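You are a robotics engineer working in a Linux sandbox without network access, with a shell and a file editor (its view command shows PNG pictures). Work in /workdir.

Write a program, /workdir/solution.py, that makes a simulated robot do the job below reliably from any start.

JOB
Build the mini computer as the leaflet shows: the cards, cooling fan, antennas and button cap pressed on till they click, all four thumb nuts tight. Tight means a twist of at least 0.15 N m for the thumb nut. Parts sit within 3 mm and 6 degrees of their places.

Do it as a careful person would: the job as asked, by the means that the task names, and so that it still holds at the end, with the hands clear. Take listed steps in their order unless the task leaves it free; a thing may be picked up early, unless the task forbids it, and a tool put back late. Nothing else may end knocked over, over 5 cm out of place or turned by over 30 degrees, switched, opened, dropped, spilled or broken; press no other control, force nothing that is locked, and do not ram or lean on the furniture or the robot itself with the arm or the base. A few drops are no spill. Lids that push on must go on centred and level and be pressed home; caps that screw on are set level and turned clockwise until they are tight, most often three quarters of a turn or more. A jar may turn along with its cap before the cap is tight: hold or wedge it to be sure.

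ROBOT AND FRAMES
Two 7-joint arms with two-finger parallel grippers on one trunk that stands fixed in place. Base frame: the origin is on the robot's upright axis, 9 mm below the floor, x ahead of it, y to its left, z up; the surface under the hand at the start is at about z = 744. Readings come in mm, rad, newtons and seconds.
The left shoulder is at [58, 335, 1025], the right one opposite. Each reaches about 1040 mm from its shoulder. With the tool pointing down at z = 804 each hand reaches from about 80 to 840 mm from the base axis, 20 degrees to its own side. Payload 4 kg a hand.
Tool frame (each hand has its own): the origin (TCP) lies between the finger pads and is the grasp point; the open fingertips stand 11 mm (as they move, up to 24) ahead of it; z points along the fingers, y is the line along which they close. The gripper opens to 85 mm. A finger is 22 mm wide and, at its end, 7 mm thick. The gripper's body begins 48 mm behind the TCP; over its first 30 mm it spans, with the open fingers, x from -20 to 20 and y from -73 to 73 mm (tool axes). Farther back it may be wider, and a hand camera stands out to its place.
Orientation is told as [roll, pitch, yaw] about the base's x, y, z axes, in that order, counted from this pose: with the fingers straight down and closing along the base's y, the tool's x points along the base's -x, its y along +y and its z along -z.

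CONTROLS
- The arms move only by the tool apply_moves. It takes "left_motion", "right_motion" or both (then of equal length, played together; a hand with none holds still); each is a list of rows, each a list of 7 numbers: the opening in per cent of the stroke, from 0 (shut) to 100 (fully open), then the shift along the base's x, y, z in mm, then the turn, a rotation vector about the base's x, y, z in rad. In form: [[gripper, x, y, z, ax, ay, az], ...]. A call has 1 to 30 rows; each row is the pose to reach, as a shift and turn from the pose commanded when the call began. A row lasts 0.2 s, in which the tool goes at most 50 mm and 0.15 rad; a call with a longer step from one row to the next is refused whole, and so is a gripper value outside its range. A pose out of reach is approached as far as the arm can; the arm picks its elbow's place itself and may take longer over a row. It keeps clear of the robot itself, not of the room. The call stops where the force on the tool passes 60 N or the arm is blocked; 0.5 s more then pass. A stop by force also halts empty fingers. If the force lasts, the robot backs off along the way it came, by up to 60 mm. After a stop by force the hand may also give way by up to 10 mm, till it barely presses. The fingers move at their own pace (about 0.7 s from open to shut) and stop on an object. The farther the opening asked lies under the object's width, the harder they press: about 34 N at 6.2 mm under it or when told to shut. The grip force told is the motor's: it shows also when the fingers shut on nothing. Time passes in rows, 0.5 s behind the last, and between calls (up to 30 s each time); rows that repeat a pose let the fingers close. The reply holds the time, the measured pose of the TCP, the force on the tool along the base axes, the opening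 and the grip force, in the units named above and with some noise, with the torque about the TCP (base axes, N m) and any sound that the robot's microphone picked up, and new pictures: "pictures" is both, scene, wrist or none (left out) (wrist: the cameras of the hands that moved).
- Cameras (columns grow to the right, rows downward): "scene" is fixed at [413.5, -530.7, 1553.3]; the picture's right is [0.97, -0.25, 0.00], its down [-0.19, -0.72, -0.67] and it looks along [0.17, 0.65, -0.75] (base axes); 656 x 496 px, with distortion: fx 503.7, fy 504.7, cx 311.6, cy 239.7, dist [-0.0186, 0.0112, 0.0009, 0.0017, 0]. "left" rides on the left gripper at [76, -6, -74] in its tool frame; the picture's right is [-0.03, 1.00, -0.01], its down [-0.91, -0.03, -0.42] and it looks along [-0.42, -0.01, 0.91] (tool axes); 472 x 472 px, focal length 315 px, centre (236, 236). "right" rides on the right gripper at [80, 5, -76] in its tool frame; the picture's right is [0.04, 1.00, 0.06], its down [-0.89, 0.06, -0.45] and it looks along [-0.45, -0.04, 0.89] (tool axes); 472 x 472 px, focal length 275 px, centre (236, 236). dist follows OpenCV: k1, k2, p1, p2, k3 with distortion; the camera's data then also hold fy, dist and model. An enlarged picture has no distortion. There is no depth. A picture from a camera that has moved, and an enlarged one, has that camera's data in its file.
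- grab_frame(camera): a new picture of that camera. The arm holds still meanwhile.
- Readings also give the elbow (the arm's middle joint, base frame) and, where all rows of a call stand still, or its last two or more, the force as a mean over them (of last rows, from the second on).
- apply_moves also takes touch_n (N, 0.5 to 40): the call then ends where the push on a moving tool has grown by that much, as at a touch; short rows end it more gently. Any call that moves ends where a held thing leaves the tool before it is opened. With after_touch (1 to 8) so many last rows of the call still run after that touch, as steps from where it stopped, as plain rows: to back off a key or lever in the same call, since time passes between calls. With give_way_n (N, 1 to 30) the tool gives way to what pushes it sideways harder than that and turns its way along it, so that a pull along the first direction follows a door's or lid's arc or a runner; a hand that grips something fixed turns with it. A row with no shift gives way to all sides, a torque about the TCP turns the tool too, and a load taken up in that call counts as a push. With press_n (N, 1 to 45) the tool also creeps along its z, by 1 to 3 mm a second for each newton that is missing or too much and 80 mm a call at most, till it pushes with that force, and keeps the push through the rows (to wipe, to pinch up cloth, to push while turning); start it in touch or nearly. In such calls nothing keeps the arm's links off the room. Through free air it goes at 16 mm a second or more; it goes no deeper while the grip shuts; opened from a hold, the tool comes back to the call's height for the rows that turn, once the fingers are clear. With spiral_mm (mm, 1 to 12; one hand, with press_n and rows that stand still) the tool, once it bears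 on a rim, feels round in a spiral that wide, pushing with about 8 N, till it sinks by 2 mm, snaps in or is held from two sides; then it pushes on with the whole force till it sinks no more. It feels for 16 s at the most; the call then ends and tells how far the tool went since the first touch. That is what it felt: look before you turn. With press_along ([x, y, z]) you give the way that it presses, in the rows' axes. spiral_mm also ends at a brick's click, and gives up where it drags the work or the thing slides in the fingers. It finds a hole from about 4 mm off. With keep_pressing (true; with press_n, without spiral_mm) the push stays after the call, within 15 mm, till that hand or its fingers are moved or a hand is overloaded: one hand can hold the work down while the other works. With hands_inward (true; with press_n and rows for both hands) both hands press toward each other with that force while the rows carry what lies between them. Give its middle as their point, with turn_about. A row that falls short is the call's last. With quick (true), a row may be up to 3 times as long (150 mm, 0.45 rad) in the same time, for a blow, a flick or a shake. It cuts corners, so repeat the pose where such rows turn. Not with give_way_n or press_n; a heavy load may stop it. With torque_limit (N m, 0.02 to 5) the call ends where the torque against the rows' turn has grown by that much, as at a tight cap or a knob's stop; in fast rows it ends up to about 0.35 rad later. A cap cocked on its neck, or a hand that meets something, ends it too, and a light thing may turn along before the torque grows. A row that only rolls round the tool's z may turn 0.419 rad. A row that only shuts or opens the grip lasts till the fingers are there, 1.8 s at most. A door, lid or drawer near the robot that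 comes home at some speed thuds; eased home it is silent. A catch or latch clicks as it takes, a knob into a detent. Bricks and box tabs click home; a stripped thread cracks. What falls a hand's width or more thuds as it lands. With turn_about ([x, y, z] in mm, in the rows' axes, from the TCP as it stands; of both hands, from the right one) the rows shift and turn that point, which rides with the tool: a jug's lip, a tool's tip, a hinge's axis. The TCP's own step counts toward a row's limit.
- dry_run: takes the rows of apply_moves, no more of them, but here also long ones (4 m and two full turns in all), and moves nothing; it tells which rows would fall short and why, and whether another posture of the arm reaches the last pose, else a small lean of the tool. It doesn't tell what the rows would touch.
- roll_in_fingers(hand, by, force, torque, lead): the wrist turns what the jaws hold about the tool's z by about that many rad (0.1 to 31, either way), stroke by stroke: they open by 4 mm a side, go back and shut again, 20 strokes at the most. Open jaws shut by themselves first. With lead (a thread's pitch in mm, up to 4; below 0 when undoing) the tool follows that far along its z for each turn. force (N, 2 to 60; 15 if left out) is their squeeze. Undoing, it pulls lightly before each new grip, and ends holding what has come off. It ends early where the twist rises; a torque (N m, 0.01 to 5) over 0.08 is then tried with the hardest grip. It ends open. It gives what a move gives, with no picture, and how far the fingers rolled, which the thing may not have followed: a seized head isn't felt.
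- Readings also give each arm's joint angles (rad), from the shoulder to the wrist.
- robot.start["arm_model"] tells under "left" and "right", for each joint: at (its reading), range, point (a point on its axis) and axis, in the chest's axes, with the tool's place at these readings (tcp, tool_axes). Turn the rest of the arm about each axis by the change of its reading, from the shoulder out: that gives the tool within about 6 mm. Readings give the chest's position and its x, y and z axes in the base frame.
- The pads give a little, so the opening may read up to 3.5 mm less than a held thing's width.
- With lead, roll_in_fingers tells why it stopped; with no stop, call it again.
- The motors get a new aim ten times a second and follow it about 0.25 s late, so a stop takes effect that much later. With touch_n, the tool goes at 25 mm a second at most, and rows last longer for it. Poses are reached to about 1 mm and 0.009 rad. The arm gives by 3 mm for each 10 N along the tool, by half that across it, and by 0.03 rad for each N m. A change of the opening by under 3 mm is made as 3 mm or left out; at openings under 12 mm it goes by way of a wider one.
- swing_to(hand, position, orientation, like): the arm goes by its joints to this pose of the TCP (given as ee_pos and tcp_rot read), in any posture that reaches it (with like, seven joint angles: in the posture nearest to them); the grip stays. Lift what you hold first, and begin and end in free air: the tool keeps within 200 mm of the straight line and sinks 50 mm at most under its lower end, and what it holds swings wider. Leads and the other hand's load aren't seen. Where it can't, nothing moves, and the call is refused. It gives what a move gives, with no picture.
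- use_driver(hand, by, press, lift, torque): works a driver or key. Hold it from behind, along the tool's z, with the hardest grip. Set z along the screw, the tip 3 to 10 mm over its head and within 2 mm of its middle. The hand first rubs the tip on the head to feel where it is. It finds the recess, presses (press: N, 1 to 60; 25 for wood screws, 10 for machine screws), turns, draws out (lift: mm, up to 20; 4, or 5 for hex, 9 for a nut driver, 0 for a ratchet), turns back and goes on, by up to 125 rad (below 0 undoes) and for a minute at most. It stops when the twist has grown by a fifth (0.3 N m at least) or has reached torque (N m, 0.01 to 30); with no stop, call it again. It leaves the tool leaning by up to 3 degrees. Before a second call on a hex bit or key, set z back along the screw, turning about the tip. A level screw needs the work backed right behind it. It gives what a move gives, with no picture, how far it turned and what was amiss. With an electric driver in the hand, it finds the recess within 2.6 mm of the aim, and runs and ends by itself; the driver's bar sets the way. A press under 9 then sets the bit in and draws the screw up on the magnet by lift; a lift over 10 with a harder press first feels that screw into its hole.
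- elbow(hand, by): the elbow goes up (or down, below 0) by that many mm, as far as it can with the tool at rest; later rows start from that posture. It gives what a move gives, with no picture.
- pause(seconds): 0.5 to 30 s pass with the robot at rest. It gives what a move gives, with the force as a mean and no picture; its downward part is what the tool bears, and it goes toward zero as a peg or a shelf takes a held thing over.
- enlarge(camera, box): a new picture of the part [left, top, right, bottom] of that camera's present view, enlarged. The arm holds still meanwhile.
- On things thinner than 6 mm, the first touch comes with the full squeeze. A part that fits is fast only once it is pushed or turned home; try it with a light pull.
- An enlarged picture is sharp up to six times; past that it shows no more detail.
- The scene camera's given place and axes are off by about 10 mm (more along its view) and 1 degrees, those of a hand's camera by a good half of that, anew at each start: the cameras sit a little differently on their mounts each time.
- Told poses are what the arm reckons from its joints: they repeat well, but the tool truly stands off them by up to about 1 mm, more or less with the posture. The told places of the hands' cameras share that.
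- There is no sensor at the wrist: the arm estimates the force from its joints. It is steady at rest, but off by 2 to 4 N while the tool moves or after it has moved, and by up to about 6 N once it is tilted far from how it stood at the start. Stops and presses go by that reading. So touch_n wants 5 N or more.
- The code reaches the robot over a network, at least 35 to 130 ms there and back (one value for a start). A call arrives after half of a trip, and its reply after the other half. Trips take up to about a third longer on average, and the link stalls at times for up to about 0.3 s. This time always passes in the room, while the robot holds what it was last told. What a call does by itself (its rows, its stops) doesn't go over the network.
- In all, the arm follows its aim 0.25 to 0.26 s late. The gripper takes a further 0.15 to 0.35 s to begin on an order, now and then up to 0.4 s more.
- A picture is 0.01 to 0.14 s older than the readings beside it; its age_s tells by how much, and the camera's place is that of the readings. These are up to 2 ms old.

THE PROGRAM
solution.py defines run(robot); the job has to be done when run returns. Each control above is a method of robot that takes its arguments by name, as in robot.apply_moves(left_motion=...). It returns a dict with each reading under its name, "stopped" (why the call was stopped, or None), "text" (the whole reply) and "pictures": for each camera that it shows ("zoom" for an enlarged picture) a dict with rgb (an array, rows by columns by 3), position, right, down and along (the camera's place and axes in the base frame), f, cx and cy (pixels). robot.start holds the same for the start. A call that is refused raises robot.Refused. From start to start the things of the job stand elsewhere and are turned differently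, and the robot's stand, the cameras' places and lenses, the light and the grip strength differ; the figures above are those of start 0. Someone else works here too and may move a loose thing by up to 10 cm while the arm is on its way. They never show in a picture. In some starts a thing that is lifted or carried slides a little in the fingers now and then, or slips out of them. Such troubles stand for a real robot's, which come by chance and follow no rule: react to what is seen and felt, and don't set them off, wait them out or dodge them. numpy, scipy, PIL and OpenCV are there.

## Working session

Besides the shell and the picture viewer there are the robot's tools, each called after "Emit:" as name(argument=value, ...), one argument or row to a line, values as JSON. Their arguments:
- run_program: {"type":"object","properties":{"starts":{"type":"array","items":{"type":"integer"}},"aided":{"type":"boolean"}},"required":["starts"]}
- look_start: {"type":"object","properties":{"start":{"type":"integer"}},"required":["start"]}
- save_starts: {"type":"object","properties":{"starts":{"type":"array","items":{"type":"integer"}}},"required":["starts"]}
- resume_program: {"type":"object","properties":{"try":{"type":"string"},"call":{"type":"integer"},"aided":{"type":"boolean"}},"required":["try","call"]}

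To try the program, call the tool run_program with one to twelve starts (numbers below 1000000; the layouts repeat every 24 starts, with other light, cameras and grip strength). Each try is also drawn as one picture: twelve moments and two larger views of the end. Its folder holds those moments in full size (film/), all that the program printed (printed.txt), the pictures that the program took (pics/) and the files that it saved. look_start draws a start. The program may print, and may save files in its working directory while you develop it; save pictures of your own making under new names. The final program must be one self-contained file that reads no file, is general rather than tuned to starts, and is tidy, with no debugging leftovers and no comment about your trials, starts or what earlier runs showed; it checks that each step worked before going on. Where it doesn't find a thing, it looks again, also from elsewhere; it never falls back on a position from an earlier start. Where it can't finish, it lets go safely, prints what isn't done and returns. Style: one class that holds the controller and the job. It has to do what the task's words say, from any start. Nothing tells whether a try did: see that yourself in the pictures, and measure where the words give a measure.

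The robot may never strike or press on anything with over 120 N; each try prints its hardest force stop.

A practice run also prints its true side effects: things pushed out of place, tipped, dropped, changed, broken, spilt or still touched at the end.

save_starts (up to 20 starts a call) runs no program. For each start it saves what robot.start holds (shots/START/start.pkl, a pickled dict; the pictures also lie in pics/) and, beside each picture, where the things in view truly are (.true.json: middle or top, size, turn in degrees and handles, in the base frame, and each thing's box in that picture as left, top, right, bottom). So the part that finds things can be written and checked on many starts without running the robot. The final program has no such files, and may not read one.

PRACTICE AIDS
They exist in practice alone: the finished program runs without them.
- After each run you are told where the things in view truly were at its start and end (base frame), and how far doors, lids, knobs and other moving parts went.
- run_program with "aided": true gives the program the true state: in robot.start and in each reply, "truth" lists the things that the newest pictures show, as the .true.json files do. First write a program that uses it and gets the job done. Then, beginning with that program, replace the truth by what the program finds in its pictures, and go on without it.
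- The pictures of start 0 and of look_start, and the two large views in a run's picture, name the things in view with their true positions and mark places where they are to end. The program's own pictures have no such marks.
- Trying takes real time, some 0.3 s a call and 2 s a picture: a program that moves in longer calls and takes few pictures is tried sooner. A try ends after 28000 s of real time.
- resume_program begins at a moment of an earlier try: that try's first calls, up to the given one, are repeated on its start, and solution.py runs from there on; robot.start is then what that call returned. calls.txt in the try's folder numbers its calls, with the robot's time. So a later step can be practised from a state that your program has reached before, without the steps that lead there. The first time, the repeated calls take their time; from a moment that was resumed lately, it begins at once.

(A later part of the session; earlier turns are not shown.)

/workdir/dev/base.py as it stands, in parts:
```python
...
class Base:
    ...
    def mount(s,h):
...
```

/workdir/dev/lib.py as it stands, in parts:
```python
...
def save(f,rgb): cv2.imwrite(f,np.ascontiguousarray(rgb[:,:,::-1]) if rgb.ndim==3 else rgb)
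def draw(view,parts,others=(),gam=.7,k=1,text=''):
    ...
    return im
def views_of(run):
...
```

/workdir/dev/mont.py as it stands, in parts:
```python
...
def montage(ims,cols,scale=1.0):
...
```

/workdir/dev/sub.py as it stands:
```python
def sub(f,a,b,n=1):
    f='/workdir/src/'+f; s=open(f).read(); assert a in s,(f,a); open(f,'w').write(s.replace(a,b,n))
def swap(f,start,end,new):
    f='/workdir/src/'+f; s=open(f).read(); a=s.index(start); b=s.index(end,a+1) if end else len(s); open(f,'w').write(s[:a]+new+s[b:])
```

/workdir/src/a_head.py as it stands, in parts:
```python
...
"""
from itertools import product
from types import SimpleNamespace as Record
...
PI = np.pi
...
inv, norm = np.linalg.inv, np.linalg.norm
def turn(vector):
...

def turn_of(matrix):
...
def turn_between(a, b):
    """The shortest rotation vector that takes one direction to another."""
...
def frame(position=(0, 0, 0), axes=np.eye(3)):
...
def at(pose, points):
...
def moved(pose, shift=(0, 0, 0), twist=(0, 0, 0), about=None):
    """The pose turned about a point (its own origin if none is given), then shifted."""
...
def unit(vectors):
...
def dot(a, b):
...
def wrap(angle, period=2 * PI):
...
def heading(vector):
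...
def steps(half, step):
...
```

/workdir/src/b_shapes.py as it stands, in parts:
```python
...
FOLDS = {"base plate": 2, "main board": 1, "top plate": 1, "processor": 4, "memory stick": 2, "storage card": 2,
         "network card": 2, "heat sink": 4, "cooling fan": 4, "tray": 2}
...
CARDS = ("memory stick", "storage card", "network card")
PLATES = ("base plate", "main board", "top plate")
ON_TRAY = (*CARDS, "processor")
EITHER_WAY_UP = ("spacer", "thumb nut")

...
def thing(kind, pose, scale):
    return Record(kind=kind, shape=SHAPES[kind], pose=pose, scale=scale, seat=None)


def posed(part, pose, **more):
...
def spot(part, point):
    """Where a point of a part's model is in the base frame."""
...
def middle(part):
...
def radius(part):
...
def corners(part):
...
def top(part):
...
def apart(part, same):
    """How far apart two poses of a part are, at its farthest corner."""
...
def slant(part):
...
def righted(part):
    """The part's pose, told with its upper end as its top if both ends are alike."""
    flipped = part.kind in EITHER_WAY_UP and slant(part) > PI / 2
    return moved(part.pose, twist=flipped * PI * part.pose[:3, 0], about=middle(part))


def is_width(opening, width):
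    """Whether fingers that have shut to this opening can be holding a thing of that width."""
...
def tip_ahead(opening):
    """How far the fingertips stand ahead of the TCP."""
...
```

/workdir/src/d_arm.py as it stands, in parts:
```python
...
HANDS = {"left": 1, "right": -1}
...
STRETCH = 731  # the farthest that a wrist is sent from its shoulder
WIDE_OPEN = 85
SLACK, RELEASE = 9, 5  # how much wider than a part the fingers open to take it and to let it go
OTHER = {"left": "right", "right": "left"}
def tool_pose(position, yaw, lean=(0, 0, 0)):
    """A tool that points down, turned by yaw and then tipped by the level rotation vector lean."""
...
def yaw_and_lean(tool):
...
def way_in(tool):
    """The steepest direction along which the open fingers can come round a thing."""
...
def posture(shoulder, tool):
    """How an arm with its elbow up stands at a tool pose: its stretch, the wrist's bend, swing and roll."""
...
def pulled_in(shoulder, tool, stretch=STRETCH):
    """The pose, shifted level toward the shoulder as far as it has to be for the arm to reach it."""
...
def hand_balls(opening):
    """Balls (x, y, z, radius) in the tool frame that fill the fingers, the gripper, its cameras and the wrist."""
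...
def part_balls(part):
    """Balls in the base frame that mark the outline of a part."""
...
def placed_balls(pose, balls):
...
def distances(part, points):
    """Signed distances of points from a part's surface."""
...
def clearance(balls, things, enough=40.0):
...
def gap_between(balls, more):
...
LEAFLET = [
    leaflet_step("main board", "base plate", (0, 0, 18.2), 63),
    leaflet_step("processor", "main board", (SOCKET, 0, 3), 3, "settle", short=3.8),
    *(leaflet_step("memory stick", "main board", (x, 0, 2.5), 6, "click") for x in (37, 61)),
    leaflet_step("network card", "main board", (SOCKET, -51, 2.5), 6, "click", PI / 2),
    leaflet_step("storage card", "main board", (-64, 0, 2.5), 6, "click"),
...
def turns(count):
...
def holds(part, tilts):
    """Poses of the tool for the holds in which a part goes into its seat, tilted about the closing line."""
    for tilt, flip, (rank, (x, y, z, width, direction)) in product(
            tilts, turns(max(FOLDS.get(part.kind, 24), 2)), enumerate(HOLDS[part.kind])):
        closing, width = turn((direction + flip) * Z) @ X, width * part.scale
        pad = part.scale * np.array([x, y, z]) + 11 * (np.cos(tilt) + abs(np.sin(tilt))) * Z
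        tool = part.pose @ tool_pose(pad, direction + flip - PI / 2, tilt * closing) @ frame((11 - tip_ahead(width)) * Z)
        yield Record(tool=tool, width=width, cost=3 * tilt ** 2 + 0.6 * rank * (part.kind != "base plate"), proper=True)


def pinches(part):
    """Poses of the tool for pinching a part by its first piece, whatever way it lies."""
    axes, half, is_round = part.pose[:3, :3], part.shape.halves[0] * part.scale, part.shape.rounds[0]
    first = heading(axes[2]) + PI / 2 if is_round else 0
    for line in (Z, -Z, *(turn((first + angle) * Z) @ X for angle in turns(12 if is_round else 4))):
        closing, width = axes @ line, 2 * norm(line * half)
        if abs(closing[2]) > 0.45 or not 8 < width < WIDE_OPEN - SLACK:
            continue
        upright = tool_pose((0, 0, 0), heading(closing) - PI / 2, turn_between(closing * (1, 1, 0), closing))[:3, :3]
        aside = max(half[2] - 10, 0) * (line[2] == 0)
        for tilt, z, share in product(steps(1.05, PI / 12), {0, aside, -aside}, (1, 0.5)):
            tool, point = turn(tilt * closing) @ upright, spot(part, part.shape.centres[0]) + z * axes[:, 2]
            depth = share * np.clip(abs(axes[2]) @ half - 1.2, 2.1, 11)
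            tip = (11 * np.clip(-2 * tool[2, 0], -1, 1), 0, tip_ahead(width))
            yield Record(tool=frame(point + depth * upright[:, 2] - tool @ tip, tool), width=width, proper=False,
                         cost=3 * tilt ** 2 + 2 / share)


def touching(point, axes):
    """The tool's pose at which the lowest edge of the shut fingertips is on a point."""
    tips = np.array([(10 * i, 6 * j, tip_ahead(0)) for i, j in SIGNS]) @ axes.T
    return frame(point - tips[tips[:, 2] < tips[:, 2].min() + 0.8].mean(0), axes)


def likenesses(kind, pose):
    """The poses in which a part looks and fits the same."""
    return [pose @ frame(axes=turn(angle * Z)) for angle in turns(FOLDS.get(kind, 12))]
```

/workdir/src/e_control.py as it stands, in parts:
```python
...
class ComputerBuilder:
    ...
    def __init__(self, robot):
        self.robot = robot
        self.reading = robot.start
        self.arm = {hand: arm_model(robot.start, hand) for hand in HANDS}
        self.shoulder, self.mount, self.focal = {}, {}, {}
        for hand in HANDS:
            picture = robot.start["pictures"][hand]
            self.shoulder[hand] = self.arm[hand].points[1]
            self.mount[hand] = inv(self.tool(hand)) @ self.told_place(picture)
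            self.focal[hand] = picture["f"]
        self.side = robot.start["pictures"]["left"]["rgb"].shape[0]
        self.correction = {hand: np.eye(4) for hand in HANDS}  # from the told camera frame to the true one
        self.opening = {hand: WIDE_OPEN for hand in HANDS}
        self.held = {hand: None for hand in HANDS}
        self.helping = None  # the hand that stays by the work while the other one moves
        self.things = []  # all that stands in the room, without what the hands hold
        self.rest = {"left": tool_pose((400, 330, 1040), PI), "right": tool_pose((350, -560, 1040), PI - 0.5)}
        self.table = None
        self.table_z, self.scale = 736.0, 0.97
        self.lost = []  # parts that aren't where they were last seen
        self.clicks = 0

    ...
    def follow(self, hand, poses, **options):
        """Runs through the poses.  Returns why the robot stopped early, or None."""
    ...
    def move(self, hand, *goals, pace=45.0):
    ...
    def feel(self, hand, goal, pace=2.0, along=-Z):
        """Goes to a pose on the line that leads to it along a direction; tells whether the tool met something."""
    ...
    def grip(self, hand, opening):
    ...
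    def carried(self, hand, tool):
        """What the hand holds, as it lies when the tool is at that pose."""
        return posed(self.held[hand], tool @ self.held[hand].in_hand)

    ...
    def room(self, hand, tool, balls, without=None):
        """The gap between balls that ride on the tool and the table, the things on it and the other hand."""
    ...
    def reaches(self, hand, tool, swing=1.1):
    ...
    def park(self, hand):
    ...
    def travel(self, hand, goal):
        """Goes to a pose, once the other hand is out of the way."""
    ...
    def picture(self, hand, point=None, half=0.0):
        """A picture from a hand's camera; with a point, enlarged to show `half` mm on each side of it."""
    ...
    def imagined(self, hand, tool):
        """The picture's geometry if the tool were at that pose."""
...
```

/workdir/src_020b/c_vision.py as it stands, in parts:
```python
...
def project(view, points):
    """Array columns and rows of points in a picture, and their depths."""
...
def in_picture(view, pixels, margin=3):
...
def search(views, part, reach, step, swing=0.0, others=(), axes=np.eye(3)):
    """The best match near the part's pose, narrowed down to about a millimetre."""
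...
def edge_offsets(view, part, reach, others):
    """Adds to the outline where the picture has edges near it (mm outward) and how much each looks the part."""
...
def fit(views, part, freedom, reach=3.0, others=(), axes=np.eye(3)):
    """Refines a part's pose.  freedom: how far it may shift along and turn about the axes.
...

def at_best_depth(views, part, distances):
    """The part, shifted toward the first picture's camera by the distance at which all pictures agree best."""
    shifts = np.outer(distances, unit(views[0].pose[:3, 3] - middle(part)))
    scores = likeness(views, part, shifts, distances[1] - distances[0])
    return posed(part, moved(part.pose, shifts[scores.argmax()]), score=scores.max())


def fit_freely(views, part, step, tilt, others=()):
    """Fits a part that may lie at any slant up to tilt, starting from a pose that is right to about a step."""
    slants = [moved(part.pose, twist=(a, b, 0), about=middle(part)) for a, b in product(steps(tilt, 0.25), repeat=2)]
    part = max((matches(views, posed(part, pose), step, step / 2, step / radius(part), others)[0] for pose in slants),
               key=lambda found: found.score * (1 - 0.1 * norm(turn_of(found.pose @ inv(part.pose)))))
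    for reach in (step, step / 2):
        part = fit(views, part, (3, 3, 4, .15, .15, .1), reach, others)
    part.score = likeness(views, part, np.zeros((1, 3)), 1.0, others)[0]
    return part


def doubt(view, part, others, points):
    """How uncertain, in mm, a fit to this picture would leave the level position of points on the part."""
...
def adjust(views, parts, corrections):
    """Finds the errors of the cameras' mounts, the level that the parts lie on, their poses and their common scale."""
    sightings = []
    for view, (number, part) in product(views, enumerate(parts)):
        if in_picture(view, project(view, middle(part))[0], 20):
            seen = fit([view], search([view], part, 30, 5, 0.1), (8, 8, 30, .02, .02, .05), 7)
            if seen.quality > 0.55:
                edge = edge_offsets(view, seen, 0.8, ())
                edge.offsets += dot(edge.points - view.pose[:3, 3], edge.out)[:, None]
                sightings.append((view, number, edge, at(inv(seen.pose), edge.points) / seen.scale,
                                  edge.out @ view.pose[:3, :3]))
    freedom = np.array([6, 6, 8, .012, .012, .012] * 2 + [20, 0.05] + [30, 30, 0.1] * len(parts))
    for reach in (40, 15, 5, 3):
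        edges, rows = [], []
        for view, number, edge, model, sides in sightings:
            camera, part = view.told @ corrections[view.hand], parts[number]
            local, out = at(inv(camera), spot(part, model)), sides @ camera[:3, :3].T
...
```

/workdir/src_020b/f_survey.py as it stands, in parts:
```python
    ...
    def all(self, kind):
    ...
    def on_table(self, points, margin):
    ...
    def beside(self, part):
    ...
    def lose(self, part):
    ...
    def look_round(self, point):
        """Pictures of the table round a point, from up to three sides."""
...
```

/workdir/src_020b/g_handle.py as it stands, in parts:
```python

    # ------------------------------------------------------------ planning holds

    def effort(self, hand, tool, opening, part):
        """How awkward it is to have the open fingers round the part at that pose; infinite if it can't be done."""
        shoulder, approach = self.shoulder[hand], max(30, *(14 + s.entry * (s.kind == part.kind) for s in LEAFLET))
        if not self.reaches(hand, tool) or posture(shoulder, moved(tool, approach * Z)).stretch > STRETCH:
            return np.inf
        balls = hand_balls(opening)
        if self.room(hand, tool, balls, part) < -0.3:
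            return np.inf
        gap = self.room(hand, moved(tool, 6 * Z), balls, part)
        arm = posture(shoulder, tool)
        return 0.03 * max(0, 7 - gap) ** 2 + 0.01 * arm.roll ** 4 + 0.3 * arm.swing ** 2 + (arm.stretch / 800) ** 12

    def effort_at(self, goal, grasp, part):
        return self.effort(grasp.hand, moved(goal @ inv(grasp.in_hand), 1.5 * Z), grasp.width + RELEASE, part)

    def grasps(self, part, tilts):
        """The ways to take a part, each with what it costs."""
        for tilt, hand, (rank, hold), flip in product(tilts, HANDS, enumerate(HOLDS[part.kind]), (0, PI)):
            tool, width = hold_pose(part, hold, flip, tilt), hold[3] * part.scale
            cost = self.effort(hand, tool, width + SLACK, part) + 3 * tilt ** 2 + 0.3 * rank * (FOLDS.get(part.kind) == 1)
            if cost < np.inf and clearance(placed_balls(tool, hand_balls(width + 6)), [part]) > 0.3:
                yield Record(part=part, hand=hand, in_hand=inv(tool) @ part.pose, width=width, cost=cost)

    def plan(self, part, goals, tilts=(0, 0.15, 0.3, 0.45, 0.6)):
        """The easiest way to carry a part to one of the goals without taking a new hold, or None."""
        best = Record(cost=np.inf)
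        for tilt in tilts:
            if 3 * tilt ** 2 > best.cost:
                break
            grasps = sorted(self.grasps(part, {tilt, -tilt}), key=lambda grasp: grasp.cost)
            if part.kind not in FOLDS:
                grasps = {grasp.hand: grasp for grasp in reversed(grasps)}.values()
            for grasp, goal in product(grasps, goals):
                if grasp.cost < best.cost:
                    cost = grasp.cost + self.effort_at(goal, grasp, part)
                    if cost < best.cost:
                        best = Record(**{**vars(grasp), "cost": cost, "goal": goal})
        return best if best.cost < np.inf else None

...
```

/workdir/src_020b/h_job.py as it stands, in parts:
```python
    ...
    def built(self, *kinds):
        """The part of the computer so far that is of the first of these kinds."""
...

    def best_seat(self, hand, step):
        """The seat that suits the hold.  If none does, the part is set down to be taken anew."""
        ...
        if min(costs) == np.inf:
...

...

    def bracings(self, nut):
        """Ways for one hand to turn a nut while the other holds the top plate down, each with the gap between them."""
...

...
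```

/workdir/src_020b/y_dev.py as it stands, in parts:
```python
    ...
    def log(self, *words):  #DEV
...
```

```bash
cd /workdir/dev && cat > e.py <<'E'
from sub import *
sub('b_shapes.py','''EITHER_WAY_UP = ("spacer", "thumb nut")''','''ENDS_ALIKE = ("spacer", "thumb nut", "cooling fan", "heat sink")''')
sub('b_shapes.py','''in EITHER_WAY_UP''','''in ENDS_ALIKE''')
sub('b_shapes.py','''if both ends are alike''','''if both ends look alike''')
sub('b_shapes.py','''scale=scale, seat=None)''','''scale=scale, seat=None, fixed=False, balked=())''')
swap('d_arm.py','def pinches','def touching','''def pinches(part):
    """Poses of the tool for pinching a part by its first piece, whatever way it lies."""
    axes, half, is_round = part.pose[:3, :3], part.shape.halves[0] * part.scale, part.shape.rounds[0]
    centre, first = spot(part, part.shape.centres[0]), heading(axes[2]) + PI / 2 if is_round else 0
    deepest = np.clip(norm(axes[2] * half) - 1, 2.1, 11)
    for line in (Z, -Z, *(turn((first + angle) * Z) @ X for angle in turns(12 if is_round else 4))):
        closing, width = axes @ line, 2 * norm(line * half)
        if abs(closing[2]) > 0.45 or not 8 < width < WIDE_OPEN - SLACK:
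            continue
        upright = tool_pose(centre, heading(closing) - PI / 2, turn_between(closing * (1, 1, 0), closing))
        flank = at(upright, np.outer(steps(norm(upright[:3, 0] @ axes * half), 1), X))
        for tilt, aside, share in product(steps(1.05, PI / 12), steps(len(flank) / 2, 4), (1, 0.5)):
            shift = (aside, 0, share * deepest - 11 * abs(np.sin(tilt)))
            tool = upright @ frame(shift, turn(tilt * Y)) @ frame(-tip_ahead(width) * Z)
            x, _, z = at(inv(tool), flank).T
            contact = ((abs(x) < 11) & (z < tip_ahead(width) - 0.5)).sum()
            if contact > 4:
                yield Record(tool=tool, width=width, cost=3 * tilt ** 2 + 2 / share + 25 / contact + abs(aside) / 50, tries=0)


''')
sub('d_arm.py','''"base plate"), proper=True)''','''"base plate"), tries=2)''')
sub('d_arm.py','''tilted about the closing line."""''','''tilted about the closing line.

    Each comes with its width, its cost and how often it may be tried at the seat."""''')
sub('d_arm.py','''def likenesses(''','''def attitudes(grasp):
    """The ways up in which a hold lets a part be set down, with their costs: best upright, else on its side."""
    part, back, found = grasp.part, -grasp.in_hand[2, :3], []
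    half = part.shape.halves[0]
    for up in (Z, -Z, *([unit(back * (1, 1, 0))] if part.shape.rounds[0] else [X, -X, Y, -Y])):
        lean, topples = np.arccos(np.clip(back @ up, -1, 1)), norm(up * half) > 4.5 * half.min()
        if lean < 1.25 and abs(grasp.in_hand[1, :3] @ up) < 0.3:
            upright = abs(up[2]) if part.kind in ENDS_ALIKE else up[2]
            found.append(Record(axes=turn(turn_between(up, Z)), cost=3 * lean ** 2 - 15 * upright + 50 * topples))
    return sorted(found, key=cost_of)


def cost_of(option):
    return option.cost


def likenesses(''')
# vision
sub('c_vision.py','''def fit_freely(''','''def merit(part):
    return part.score * part.quality


def measure(views, part, others):
    """A part's pose from close pictures taken from two sides.  It is held to stand level unless it plainly doesn't."""
    swing = 0.08 * (part.kind in FOLDS or slant(part) > 0.3)
    starts = [search(views, part, 6, 1.5, swing, others),
              at_best_depth(views, search(views[:1], part, 9, 1.5, swing, others), steps(12, 1.0), others)]
    free = fit(views, max(starts, key=lambda start: start.score), (3, 3, 3, .06, .06, swing), 2.5, others)
    level = posed(free, moved(free.pose, twist=turn_between(free.pose[:3, 2], Z), about=middle(free)))
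    level = fit(views, level, (3, 3, 3, 0, 0, swing), 1.5, others)
    measure.info = (slant(free) * 57.3, free.quality, level.quality)  #DEV
    return level if slant(free) < 0.2 and level.quality > free.quality - 0.08 else free


def sighting(view, part):
    """A plate as one picture shows it, whatever the error of the camera's mount."""
    if not in_picture(view, project(view, middle(part))[0], 20):
        return posed(part, part.pose, score=0.0, quality=0.0)
    return fit([view], search([view], part, 30, 5, 0.1), (8, 8, 30, .02, .02, .05), 7)


def fit_freely(''')
sub('c_vision.py','def at_best_depth(views, part, distances):','def at_best_depth(views, part, depths, others=()):')
sub('c_vision.py','np.outer(distances, unit','np.outer(depths, unit')
sub('c_vision.py','shifts, distances[1] - distances[0])','shifts, depths[1] - depths[0], others)')
swap('c_vision.py','''        if in_picture(view, project(view, middle(part))[0], 20):
            seen = fit''','''    freedom = np.array([6, 6''','''        seen = sighting(view, part)
        if seen.quality > 0.55:
            edge = edge_offsets(view, seen, 0.8, ())
            edge.offsets += dot(edge.points - view.pose[:3, 3], edge.out)[:, None]
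            sightings.append((view, number, edge, at(inv(seen.pose), edge.points) / seen.scale,
                              edge.out @ view.pose[:3, :3]))
''')
# control
sub('e_control.py','''posed(self.held[hand], tool @ self.held[hand].in_hand)''','''posed(self.held[hand].part, tool @ self.held[hand].in_hand)''')
sub('e_control.py','''        self.held = {hand: None for hand in HANDS}
''','''        self.held = {hand: None for hand in HANDS}  # each hand's grasp: the part, its pose in the hand, its width
''')
open('/workdir/src/g_handle.py','w').write('''
    # ------------------------------------------------------------ planning holds

    def effort(self, hand, tool, opening, part, approach=30):
        """How awkward it is to have the open fingers round the part at that pose; infinite if it can't be done."""
        shoulder = self.shoulder[hand]
        if not self.reaches(hand, tool) or posture(shoulder, moved(tool, approach * Z)).stretch > STRETCH:
            return np.inf
        balls = hand_balls(opening)
        if self.room(hand, tool, balls, part) < -0.3:
            return np.inf
        gap, arm = self.room(hand, moved(tool, -6 * way_in(tool)), balls, part), posture(shoulder, tool)
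        return 0.03 * max(0, 7 - gap) ** 2 + 0.01 * arm.roll ** 4 + 0.3 * arm.swing ** 2 + (arm.stretch / 800) ** 12

    def effort_at(self, goal, grasp, entry=0):
        tool = moved(goal @ inv(grasp.in_hand), 1.5 * Z)
        return self.effort(grasp.hand, tool, grasp.width + RELEASE, grasp.part, max(30, entry + 14))

    def grasps(self, part, ways):
        """Those of the ways to hold a part that a hand can get at, the easiest first."""
        found = []
        for way, hand in product(ways, HANDS):
            cost = way.cost + self.effort(hand, way.tool, way.width + SLACK, part)
            cost += 2 * sum(abs(way.tool[:3, 1] @ closing) > 0.85 for closing in part.balked)
            if cost < np.inf and clearance(placed_balls(way.tool, hand_balls(way.width + 6)), [part]) > 0.3:
                found.append(Record(part=part, hand=hand, in_hand=inv(way.tool) @ part.pose, width=way.width,
                                    tries=way.tries, cost=cost))
        return sorted(found, key=cost_of)

    def plan(self, part, goals, entry=0):
        """The easiest grasp that carries a part to one of the goals, or None."""
        best = Record(cost=np.inf)
        for tilt in (0, 0.15, 0.3, 0.45, 0.6):
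            if 3 * tilt ** 2 > best.cost:
                break
            for grasp, goal in product(self.grasps(part, holds(part, {tilt, -tilt})), goals):
                if grasp.cost < best.cost - 0.1:
                    cost = grasp.cost + self.effort_at(goal, grasp, entry)
                    best = min(best, Record(**{**vars(grasp), "cost": cost, "goal": goal}), key=cost_of)
        return best if best.cost < np.inf else None

    def clearing(self, part):
        """The roomiest place on the table within easy reach of both hands."""
        places = [np.array([520 + x, y, self.table_z]) for x, y in product(steps(140, 20), steps(240, 20))]
        return max((place for place in places if self.on_table(place, 70)), key=lambda place:
                   clearance(np.array([(*place, 0)]), self.beside(part), 150) - norm(place[:2] - (520, 0)) / 7)

    def free_spots(self, part, axes, near, gap):
        """Poses in which a part could rest on the bare table with a gap round it, place by place from a point on."""
        resting = posed(part, frame(axes=axes))
        resting.pose[:3, 3] = -np.r_[middle(resting)[:2], part_balls(resting)[:, 2].min()]
        balls, others = part_balls(resting), self.beside(part)
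        for shift in sorted(product(steps(300, 20), repeat=2), key=norm):
            place = np.r_[near[:2] + shift, self.table_z]
            if self.on_table(place, 40) and clearance(np.array([(*place, 0)]), others) > gap:
                frames = [frame(place, turn(angle * Z)) for angle in sorted(wrap(turns(24)), key=abs)]
                yield [there @ resting.pose for there in frames if self.on_table(at(there, balls[:, :3]), 15)
                       and clearance(placed_balls(there, balls), others, gap) >= gap]

    def resting_place(self, grasp, near):
        """The best pose on the table to which a grasp can carry its part, or None.  If it lies, its top faces the robot."""
        for attitude in attitudes(grasp):
            for poses in islice(filter(None, self.free_spots(grasp.part, attitude.axes, near, 22)), 0, 100, 12):
                costs = [self.effort_at(pose, grasp) + 2 * pose[0, 2] for pose in poses]
                if min(costs) < np.inf:
                    return poses[np.argmin(costs)]
        return None

    def meeting(self, grasp, step, near):
        """Where, and by which grasp, the other hand can take a pinched card over; None if it can't."""
        giving, taker = inv(grasp.in_hand), OTHER[grasp.hand]
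        for way in holds(posed(grasp.part, np.eye(4)), (0, 0.3, -0.3) if step.kind in CARDS else ()):
            hands = [(grasp.hand, giving, hand_balls(grasp.width)), (taker, way.tool, hand_balls(way.width + SLACK))]
            gaps = [gap_between(*(placed_balls(tool, balls[balls[:, 2] < z]) for _, tool, balls in hands)) for z in (30, -45)]
            taking = Record(part=grasp.part, hand=taker, in_hand=inv(way.tool), width=way.width, tries=way.tries)
            if gaps[0] < 5 or gaps[1] < 18 or not self.suits(taking, step):
                continue
            down, across = unit(giving[:3, 2] + way.tool[:3, 2]), unit(giving[:3, 2] - way.tool[:3, 2])
            for (share, height), yaw in product(((1, 70), (0.4, 150), (0, 150)), (0, 0.5, -0.5)):
                side, place = turn(yaw * Z) @ Y * HANDS[taker], share * near + (1 - share) * np.array([500, 0, near[2]])
                taking.pose = frame(place + height * Z, np.c_[-Z, side, np.cross(-Z, side)] @ [down, across, np.cross(down, across)])
                if all(self.reaches(hand, taking.pose @ tool @ frame(-back * Z), 1.4)
                       and self.room(hand, taking.pose @ tool, balls, grasp.part) > 25
                       for (hand, tool, balls), back in product(hands, (0, 70))):
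                    taking.gaps = gaps  #DEV
                    return taking
        return None

    # ------------------------------------------------------------ handling parts

    def rise(self, hand, by, pace=12):
        """Lifts the hand by the steepest way that leads out from round a thing."""
        tool = self.tool(hand)
        self.move(hand, pulled_in(self.shoulder[hand], moved(tool, -max(by, 0) * way_in(tool))), pace=pace)

    def close_ups(self, hand, part, tool):
        """Two pictures of a part, from either side of the way by which the tool comes to it."""
        views, balls = [], np.r_[hand_balls(0), hand_balls(WIDE_OPEN)]
        for side in (50, -50):
            pose = pulled_in(self.shoulder[hand], tool @ frame((-15, side, -60)))
            for _ in range(12):
                if self.room(hand, pose, balls) < 12:
                    options = [moved(pose, 12 * Z + shift * pose[:3, 1]) for shift in (0, -side / 4)]
                    pose = max((pulled_in(self.shoulder[hand], option) for option in options),
                               key=lambda option: round(self.room(hand, option, balls) / 4))
            self.travel(hand, pose)
            views.append(self.picture(hand, middle(part), radius(part) + 25))
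        return views

    def reach_round(self, grasp):
        """Measures where a part is and lowers the open fingers round it."""
        part, hand = grasp.part, grasp.hand
        seen = measure(self.close_ups(hand, part, part.pose @ inv(grasp.in_hand)), part, self.beside(part))
        self.log("look", part.kind, middle(seen) - middle(part), slant(seen) * 57.3, seen.score, seen.quality, *measure.info)  #DEV
        if merit(seen) < 0.15:
            self.lose(part)
            raise RuntimeError(f"the {part.kind} isn't where it was")
        part.pose = seen.pose
        tool = part.pose @ inv(grasp.in_hand)
        along, part.balked = way_in(tool), (*part.balked, tool[:3, 1])
        self.grip(hand, grasp.width + SLACK)
        self.travel(hand, pulled_in(self.shoulder[hand], moved(tool, (min((corners(part) - tool[:3, 3]) @ along) - 36) * along)))
        if not self.feel(hand, moved(tool, -6 * along), 5, along):
            self.feel(hand, tool, 2, along)
        if (tool - self.tool(hand))[:3, 3] @ along > 2:
            raise RuntimeError(f"the fingers met something beside the {part.kind}")

    def take(self, grasp):
        """Picks a part up, or takes it out of the other hand."""
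        part, hand = grasp.part, grasp.hand
        self.reach_round(grasp)
        self.grip(hand, 0)
        self.log("gripped", self.width(hand), grasp.width, self.reading[hand + "_finger_force"], (self.tool(hand) @ grasp.in_hand - part.pose)[:3, 3])  #DEV
        if not is_width(self.width(hand), grasp.width):
            self.grip(hand, max(self.width(hand), grasp.width) + SLACK)
            raise RuntimeError(f"the fingers missed the {part.kind}")
        grasp.in_hand = frame((inv(self.tool(hand)) @ part.pose - grasp.in_hand)[:3, 3] * (1, 0, 1)) @ grasp.in_hand
        self.held[hand], self.things, part.balked = grasp, self.beside(part), ()
        if self.held[OTHER[hand]]:
            self.release(OTHER[hand])
        on_work = clearance(part_balls(part), [other for other in self.things if other.seat]) < 3
        self.rise(hand, 75 if on_work else 25, 7)
        self.check_hold(hand)

    def check_hold(self, hand):
        """Measures how the part lies in the fingers, in which it may have slid down or swivelled."""
        grasp, part = self.held[hand], self.carried(hand, self.tool(hand))
        view = self.picture(hand, middle(part), radius(part) + 18)
        if not is_width(self.width(hand), grasp.width):
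            raise RuntimeError(f"the {part.kind} has slipped out")
        if part.kind == "base plate":
            return
        down, closing = way_in(view.tool), view.tool[:3, 1]
        axes = np.array([down, np.cross(closing, down), closing])
        seen = fit([view], part, (.1, 1.5, .5, .01, .01, .02) if part.kind in PLATES else (1, 0, .5, 0, 0, 0), 2, axes=axes)
        slid = search([view], part, 12, 1.5, 0.3, axes=axes * [[1], [0.2], [1]])
        slid = fit([view], slid, (2, .1, .5, .02, .02, .05), 2, axes=axes)
        self.log("hold", part.kind, *[x for s in (seen, slid) for x in (axes @ (middle(s) - middle(part)), (axes @ turn_of(s.pose @ inv(part.pose)) * 57.3)[2], s.quality)], "w", self.width(hand))  #DEV
        if slid.quality > max(seen.quality + 0.2, 0.5):
            seen = slid
            self.log("SLID", apart(slid, part))  #DEV
        if seen.quality > 0.45:
            grasp.in_hand = inv(view.tool) @ seen.pose

    def release(self, hand):
        """Opens the fingers until they press on nothing.  Returns what they held."""
        grasp = self.held[hand]
        opening = max(grasp.width, self.width(hand) - 1) + RELEASE
        for wider in (0, 5, 10):
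            self.grip(hand, opening + wider)
            if self.reading[hand + "_finger_force"] < 1.5:
                break
        self.held[hand] = None
        return grasp.part

    def let_go(self, hand, pose):
        """Lets go of a part that now rests at the pose, and lifts the fingers clear of it."""
        part = self.release(hand)
        part.pose = righted(posed(part, pose))
        self.things.append(part)
        self.rise(hand, max(top(part) + 40, self.table_z + 125) - self.tool(hand)[2, 3], 20)

    def set_down(self, hand, goal):
        """Rests what the hand holds on the table."""
        self.travel(hand, moved(goal @ inv(self.held[hand].in_hand), 25 * Z))
        self.check_hold(hand)
        self.feel(hand, moved(goal @ inv(self.held[hand].in_hand), -1 * Z), 3)
        self.let_go(hand, goal)

    def put_aside(self, hand):
        grasp = self.held[hand]
        goal = self.resting_place(grasp, self.clearing(grasp.part))
        if goal is None:
            raise RuntimeError(f"there is no place to set the {grasp.part.kind} down")
        self.log("aside", goal[:3, 3], goal[:3, 2], yaw_and_lean(goal @ inv(grasp.in_hand)))  #DEV
        self.set_down(hand, goal)

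    def hand_over(self, taking):
        giver = OTHER[taking.hand]
        self.log("hand over", taking.pose[:3, 3], taking.gaps)  #DEV
        self.travel(giver, taking.pose @ inv(self.held[giver].in_hand))
        self.check_hold(giver)
        self.helping, taking.part.pose = giver, self.carried(giver, self.tool(giver)).pose
        self.take(taking)
        self.rise(taking.hand, 50)
        self.helping = taking.hand
        self.park(giver)
        self.helping = None
''')
sub('a_head.py','from itertools import product','from itertools import islice, product')
E
python3 e.py; grep -rh "too hard" ../runs/*/log.txt | head -2 | cut -c1-500; grep -h "seated" ../runs/020_start10/log.txt | cut -c1-90
```

```text
[362 v-1] roll_in_fingers fingers rolled: 2.443 | strokes: 5 | stopped: it turns too hard, or the strokes slip, at about 0.57 N m
[78 v28] seated [ 0.7  -0.56 -0.14] [-0.24 -0.1   0.1 ] 0.92
[103 v33] seated [-1.35 -0.12  5.19] [-0.33  0.89  0.44] 0.66
[122 v38] seated [ 0.53  0.36 -1.08] [-0.14  0.17 -0.28] 0.97
[141 v43] seated [ 0.4   0.07 -0.04] [-0.02  0.03  0.46] 0.94
[160 v48] seated [ 0.09  0.16 -1.03] [-0.01 -0.03  0.26] 0.96
[179 v53] seated [-0.86 -0.91  0.  ] [ 0.26 -0.42  0.65] 0.89
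[199 v58] seated [0.21 0.46 0.1 ] [-0.15  0.19  0.04] 0.8
[221 v64] seated [ 0.55 -0.34  1.02] [-0.18  0.23  0.07] 0.75
[242 v70] seated [0.53 0.17 0.9 ] [ 0.27 -0.35  0.  ] 0.95
[262 v76] seated [ 0.25 -0.23 -1.2 ] [ 0.11  0.05 -0.  ] 0.93
[281 v82] seated [ 0.29 -0.47 -0.63] [ 0.16 -0.01 -0.  ] 0.96
[301 v88] seated [-0.7  -1.53  1.62] [ 0.14 -0.09  0.  ] 0.94
[333 v98] seated [ 0.27 -0.55  0.45] [-0.06 -0.12  0.28] 1.0
[353 v104] seated [ 0.41 -1.08 -4.14] [ 0.03 -0.02 -0.  ] 0.08
[371 v107] seated [-0.5  -0.42 -1.79] [0.15 0.04 0.  ] 0.24
[393 v113] seated [-0.2   0.41 -0.72] [-0.14  0.09  0.  ] 0.97
[412 v116] seated [0.53 0.59 0.  ] [ 0.05 -0.03  0.  ] 0.99
[434 v122] seated [ 0.1   0.04 -0.27] [0.27 0.04 0.  ] 0.94
[451 v125] seated [ 1.59  0.4  -0.97] [ 0.  -0.1  0. ] 0.99
[473 v131] seated [-0.32 -0.29 -0.44] [-0.    0.06 -0.  ] 0.82
[497 v134] seated [-0.94  0.12 -0.39] [ 0.06  0.05 -0.  ] 1.0
[520 v139] seated [0.2  0.21 0.1 ] [0.01 0.   0.  ] 1.0
[542 v144] seated [0.15 0.09 0.18] [ 0.02 -0.08 -0.  ] 1.0
[564 v149] seated [ 0.32 -0.33  1.31] [ 0.05 -0.19  0.  ] 0.99
```

```bash
cd /workdir/dev && python3 - <<'E'
from lib import *
V=views_of('020_start10')
ims=[]
for i in (104,105,107,113):
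    v=V[i];T=[thing(*t) for t in v.things];N=[t for t in T if t.kind=='thumb nut']
    ims.append(draw(v,N,T,text=str(i)))
save('/workdir/view/a.png',montage(ims,4,.6))
E
```

```text
(no output)
```

View /workdir/view/a.png

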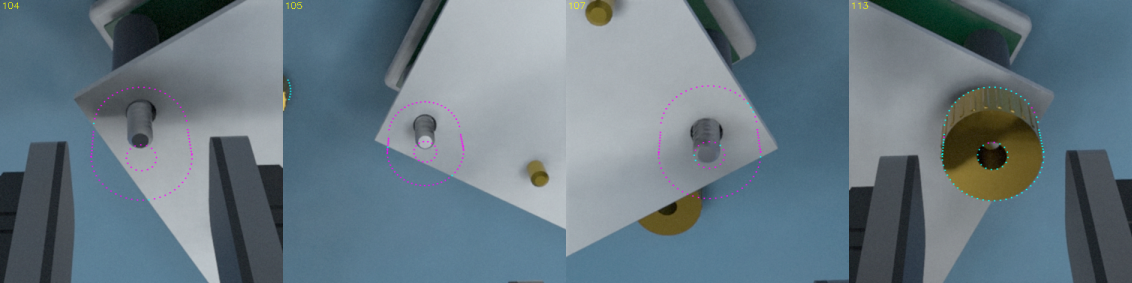

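```bash
cd /workdir && awk '/^\[(33[3-9]|34[0-9]|35[0-9]|36[0-9]|37[01]|38[0-9]|39[0-3]) /' runs/020_start10/log.txt | cut -c1-200; grep -h -A3 "hold thumb nut" runs/0{19,20}_start*/log.txt | grep "touch\|spiral" | cut -c1-100
```

```text
[333 v98] seated [ 0.27 -0.55  0.45] [-0.06 -0.12  0.28] 1.0
[333 v98] ===== thumb nut
[333 v98] plan left 4 0.19 [474.87 340.66 738.33] [663.06   4.05 811.59] ((3.141592653589793), ([ 0., -0.,  0.])) ((2.409381455018739), ([-0.,  0.,  0.]))
[336 v99] look thumb nut [0.14 0.25 0.  ] 0.0 0.77 1.0
[340 v99] gripped 19.4 21.3 86.4 [0.59 0.25 0.16]
[342 v100] hold thumb nut [ 0.02 -0.23  0.22] [ 0.   -0.05  0.39] 0.94 [ 1.58 -1.59  0.21] [ 0.   -0.02 -0.85] 0.94 w 19.4
[342 v100] lookout 0.22 [-25.57 -25.57   0.  ]
[345 v101] work top plate [ 0.3  -0.74] 0.23 0.52 1.0 279
[346 v102] mark posts [-0.55  0.5 ] 0.0 0.92 26
[347 v103] hold thumb nut [0.02 0.18 0.03] [ 0.   -0.04  0.37] 0.75 [ 3.35 -2.62  0.12] [ 0.01 -0.47 -5.68] 0.79 w 19.4
[347 v103] SLID 5.52
[350 v103] touch [0.32 0.41 1.77] [0.7, 0.4, 5.9]
[353 v104] seated [ 0.41 -1.08 -4.14] [ 0.03 -0.02 -0.  ] 0.08
[353 v104] ===== tighten
[353 v104] brace left 15.61 [547.26 -94.62 804.84] ((-1.281757708117853), ([ 0.77,  0.23, -0.  ]))
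[357 v104] apply_moves stopped in row 11 (right hand): TOUCH
[361 v105] look thumb nut [ 5.9  -5.48  0.  ] 0.0 0.28 0.32
[365 v105] roll_in_fingers fingers rolled: 8.657 | strokes: 7
[365 v105] rolled [-5.65  6.2  -0.69] [1.4, 0.4, 13.3] ['stopped', 'text', 't', 'fingers rolled', 'strokes', 'truth', 'pictures']
[366 v105] roll_in_fingers fingers rolled: 10.856 | strokes: 6
[366 v105] rolled [-5.49  6.33 -0.5 ] [1.8, 1.0, 13.5] 
[367 v105] roll_in_fingers fingers rolled: 11.519 | strokes: 7
[367 v105] rolled [-5.18  5.68 -1.99] [1.9, 1.1, 13.6] 
[368 v105] roll_in_fingers fingers rolled: 12.392 | strokes: 5
[368 v105] rolled [-5.7   5.77 -1.49] [2.3, 1.1, 13.5] 
[370 v106] work top plate [0.53 1.07] -0.24 0.45 1.0 351
[371 v107] seated [-0.5  -0.42 -1.79] [0.15 0.04 0.  ] 0.24
[381 v108] gripped 20.5 21.3 86.0 [ 0.01  0.02 -0.2 ]
[383 v109] hold thumb nut [ 0.   -0.4  -0.03] [-0.   -0.03 -0.09] 0.93 [  9.63 -11.03   0.  ] [0.02 0.18 8.66] 0.56 w 20.5
[383 v109] lookout 0.23 [ 0.   36.17  0.  ]
[385 v110] work top plate [0.29 0.03] -0.03 0.54 1.0 312
[386 v111] mark posts [-0.3  -0.54] 0.0 1.0 26
[387 v112] hold thumb nut [0.   0.02 0.19] [0.   0.02 0.05] 0.72 [ 1.12 -0.94  0.17] [ 0.01  0.03 -0.78] 0.74 w 20.5
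[390 v112] touch [ 0.12 -0.07 -0.33] [0.8, 1.3, 3.5]
[393 v113] seated [-0.2   0.41 -0.72] [-0.14  0.09  0.  ] 0.97
[393 v113] ===== tighten
[393 v113] brace right 29.44 [679.99 -50.31 804.84] ((-2.8988492670372272), ([-0.76, -0.25,  0.  ]))
[350 v103] touch [0.32 0.41 1.77] [0.7, 0.4, 5.9]
[390 v112] touch [ 0.12 -0.07 -0.33] [0.8, 1.3, 3.5]
[431 v121] touch [-0.78 -0.33 -1.57] [-0.5, 1.0, 2.2]
[470 v130] touch [-0.05 -0.18  0.09] [-1.4, -0.5, 4.4]
[362 v108] touch [-0.51 -0.36 -0.83] [-1.7, 1.1, 2.5]
[401 v117] touch [ 0.14  0.08 -0.31] [-1.0, 0.3, 2.4]
[440 v126] touch [0.11 0.09 3.13] [-0.2, -0.2, 2.7]
[441 v126] apply_moves the left tool went since the first touch: [-2.5, 1.6, -5.4] | stopped in row 
[480 v135] touch [-0.14  0.26 -0.65] [-1.0, 1.1, 3.0]
```

```bash
cd /workdir/dev && cat > e.py <<'E'
from sub import *
swap('h_job.py','    def best_seat','    def bracings','''    def suits(self, grasp, step):
        return grasp.tries > 0 and any(self.effort_at(seat, grasp, step.entry) < np.inf for seat in self.seats(step))

    def best_seat(self, hand, step):
        grasp, seats, now = self.held[hand], self.seats(step), self.carried(hand, self.tool(hand)).pose
        costs = [self.effort_at(seat, grasp, step.entry - 8) + 0.05 * norm(turn_of(seat @ inv(now))) for seat in seats]
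        if min(costs) == np.inf:
            raise RuntimeError(f"the {step.kind} lies badly in the fingers")
        return seats[np.argmin(costs)]

    def topmost_plate(self):
        return self.built(*reversed(PLATES))

    def lookout(self, hand, seat, mark):
        """A pose near the seat from which the camera sees the mark and the topmost plate, past what the hand holds."""
        grasp, balls, plate = self.held[hand], self.balls(hand), self.topmost_plate()
        over = moved(seat @ inv(grasp.in_hand), (self.table_z + 100 - seat[2, 3]) * Z)
        points, best = corners(posed(grasp.part, seat)), (np.inf, pulled_in(self.shoulder[hand], moved(over, 80 * Z)))
        ring = [turn(angle * Z) @ X * (20 + radius(grasp.part)) * far for angle in turns(8) for far in (1, 1.5)]
        for up, aside in product((0, 70), [0 * X, *ring]):
            tool = pulled_in(self.shoulder[hand], moved(over, up * Z + aside))
            if self.reaches(hand, tool):
                view, things = self.imagined(hand, tool), [*self.things, self.carried(hand, tool)]
                cost = sum(weight * doubt(view, seen, [other for other in things if other.pose is not seen.pose], points)
                           for weight, seen in ((1, mark), (0.3, plate))) * (1 + norm(up * Z + aside) / 300)
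                if cost < best[0] and self.room(hand, tool, balls) > 10:
                    best = (cost, tool)
        self.log("lookout", best[0], (best[1] - over)[:3, 3])  #DEV
        return best[1]

    def locate_work(self, views, reach):
        """Measures where the computer stands, by its topmost plate; tells whether it is within that reach of its place."""
        plate = self.topmost_plate()
        for far, step, swing in ((0, 1.5, 0), (12, 3, 0.1), (130, 8, 0.7)):
            if far <= reach:
                found = search(views, plate, far, step, swing, self.beside(plate))
                others = [posed(o, found.pose @ inv(plate.pose) @ o.pose) if o.seat else o for o in self.beside(plate)]
                seen = fit(views, found, (3, 3, 0, 0, 0, .03), 2.5, others)
                self.log("work", plate.kind, (seen.pose - plate.pose)[:2, 3], turn_of(seen.pose @ inv(plate.pose))[2] * 57.3, seen.score, seen.quality, len(seen.edge.found))  #DEV
                if seen.quality > 0.65:
                    change = seen.pose @ inv(plate.pose)
                    for part in self.things:
                        part.pose = change @ part.pose if part.seat else part.pose
                    return True
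        return False

    def check_work(self, hand):
        """Makes sure where the computer stands, if enough of it is in the hand's view."""
        view, plate = self.picture(hand), self.topmost_plate()
        self.log("doubt", doubt(view, plate, self.beside(plate), corners(plate)))  #DEV
        if doubt(view, plate, self.beside(plate), corners(plate)) < 0.8 and not self.locate_work([view], 12):
            if self.helping or not self.locate_work(self.look_round(middle(plate)), 130):
                raise RuntimeError("the computer can't be made out")
            raise RuntimeError("the computer isn't where it was")

    def sight_seat(self, hand, step):
        """Measures the seat, and the hold, from close by."""
        on = self.built(step.on)
        kind = "posts" if step.on == "base plate" and step is not LEAFLET[0] else on.kind
        seat = self.best_seat(hand, step)
        self.travel(hand, self.lookout(hand, seat, thing(kind, on.pose, on.scale)))
        self.check_hold(hand)
        self.check_work(hand)
        if kind in ("posts", "heat sink"):
            view = self.picture(hand, seat[:3, 3] + step.entry * Z, radius(self.held[hand].part) + 15)
            others = [*self.beside(on), self.carried(hand, view.tool)]
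            seen = fit([view], thing(kind, on.pose, on.scale), (1, 1, 0, 0, 0, 0.01 * (step.kind in FOLDS)), 1.8, others)
            self.log("mark", kind, (seen.pose - on.pose)[:2, 3], turn_of(seen.pose @ inv(on.pose))[2] * 57.3, seen.quality, len(seen.edge.found))  #DEV
            if seen.quality > 0.5:
                on.pose = seen.pose
        return self.best_seat(hand, step)

    def press(self, hand, force, **options):
        self.follow(hand, [self.tool(hand)] * 6, press_n=force, press_along=[0, 0, -1], **options)

    def press_till_click(self, hand, clicks):
        for force in (20, 33, 45):
            if self.clicks == clicks:
                self.press(hand, force, give_way_n=6)
                self.log("press", force, self.tool(hand)[:3, 3], self.reading[hand + "_force"])  #DEV
        return self.clicks > clicks

    def insert(self, hand, step):
        """Lowers the part in the hand onto its seat and lets go of it there."""
        grasp, seat, clicks = self.held[hand], self.sight_seat(hand, step), self.clicks
        part, tool, entry = grasp.part, seat @ inv(grasp.in_hand), step.entry * self.scale
        self.travel(hand, moved(tool, (entry + 12) * Z))
        grasp.tries -= 1
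        if not self.feel(hand, moved(tool, (entry + 4) * Z), 3):
            self.feel(hand, moved(tool, -3 * Z), 2 + entry / 50)
        self.log("touch", (self.tool(hand) - tool)[:3, 3], self.reading[hand + "_force"])  #DEV
        if (self.tool(hand) - tool)[2, 3] > np.clip(entry - 3, 2, 3) and self.clicks == clicks:
            self.press(hand, 10, spiral_mm=2.5 if grasp.tries else 4.5)
            self.log("spiral", (self.tool(hand) - tool)[:3, 3], self.reading[hand + "_force"])  #DEV
            if (self.tool(hand) - tool)[2, 3] > max(entry - 10, np.clip(entry - 3, 2, 3.5)) and self.clicks == clicks:
                raise RuntimeError(f"the {part.kind} doesn't go into its seat")
        if step.fixing == "click":
            part.fixed = self.press_till_click(hand, clicks)
            self.log("pressed", part.fixed, (self.tool(hand) - tool)[:3, 3], self.reading[hand + "_force"])  #DEV
        part.seat = step
        self.let_go(hand, moved(seat, -step.short * self.scale * (step.fixing != "thread") * Z))

    def fingertips_on(self, hand, point, axes):
        """Sets the shut fingers on a point from above."""
        self.grip(hand, 0)
        tool = touching(point, axes)
        self.travel(hand, moved(tool, 14 * Z))
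        if not self.feel(hand, moved(tool, -14 * Z)):
            raise RuntimeError("the fingertips found nothing to press on")
        self.log("fingertips", (self.tool(hand) - tool)[:3, 3], self.reading[hand + "_force"])  #DEV

    def hold_on(self, part):
        """The easiest grasp of a part that is on the computer, with the hand that is there if it can."""
        grasps = self.grasps(part, holds(part, (0,))) or self.grasps(part, holds(part, steps(0.6, 0.15)))
        if not grasps:
            raise RuntimeError(f"neither hand gets at the {part.kind}")
        return min(grasps, key=lambda grasp: grasp.cost + norm(turn_of(self.tool(grasp.hand) @ grasp.in_hand @ inv(part.pose))) / 5
                   + norm((self.tool(grasp.hand) - part.pose)[:3, 3]) / 100)

    def standing_proud(self, hand, part, tool):
        """How far above its seat a part stands.  If it isn't there at all, it counts as lost."""
        views, plate = self.close_ups(hand, part, tool), self.topmost_plate()
        if part is not plate:
            self.check_work(hand)
        seen = measure(views, part, self.beside(part))
        self.log("seated", part.kind, middle(seen) - middle(part), slant(seen) * 57.3, seen.score, seen.quality, *measure.info)  #DEV
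        if merit(seen) < 0.12 or norm((middle(seen) - middle(part))[:2]) > 6:
            self.lose(part)
            raise RuntimeError(f"the {part.kind} isn't on its seat")
        return middle(seen)[2] - middle(part)[2]

    def settle(self, part):
        """Looks whether a part is down on its seat.  If not, the fingertips rub it about lightly or press it home."""
        hand = min(HANDS, key=lambda hand: norm((self.tool(hand) - part.pose)[:3, 3]))
        tool = touching(spot(part, part.shape.high * Z), self.tool(hand)[:3, :3])
        for _ in range(3):
            proud = self.standing_proud(hand, part, tool)
            if part.seat.fixing == "click":
                self.fingertips_on(hand, spot(part, part.shape.high * Z), tool[:3, :3])
                self.press_till_click(hand, self.clicks)

''')
E
echo
```

```text
(no output)
```

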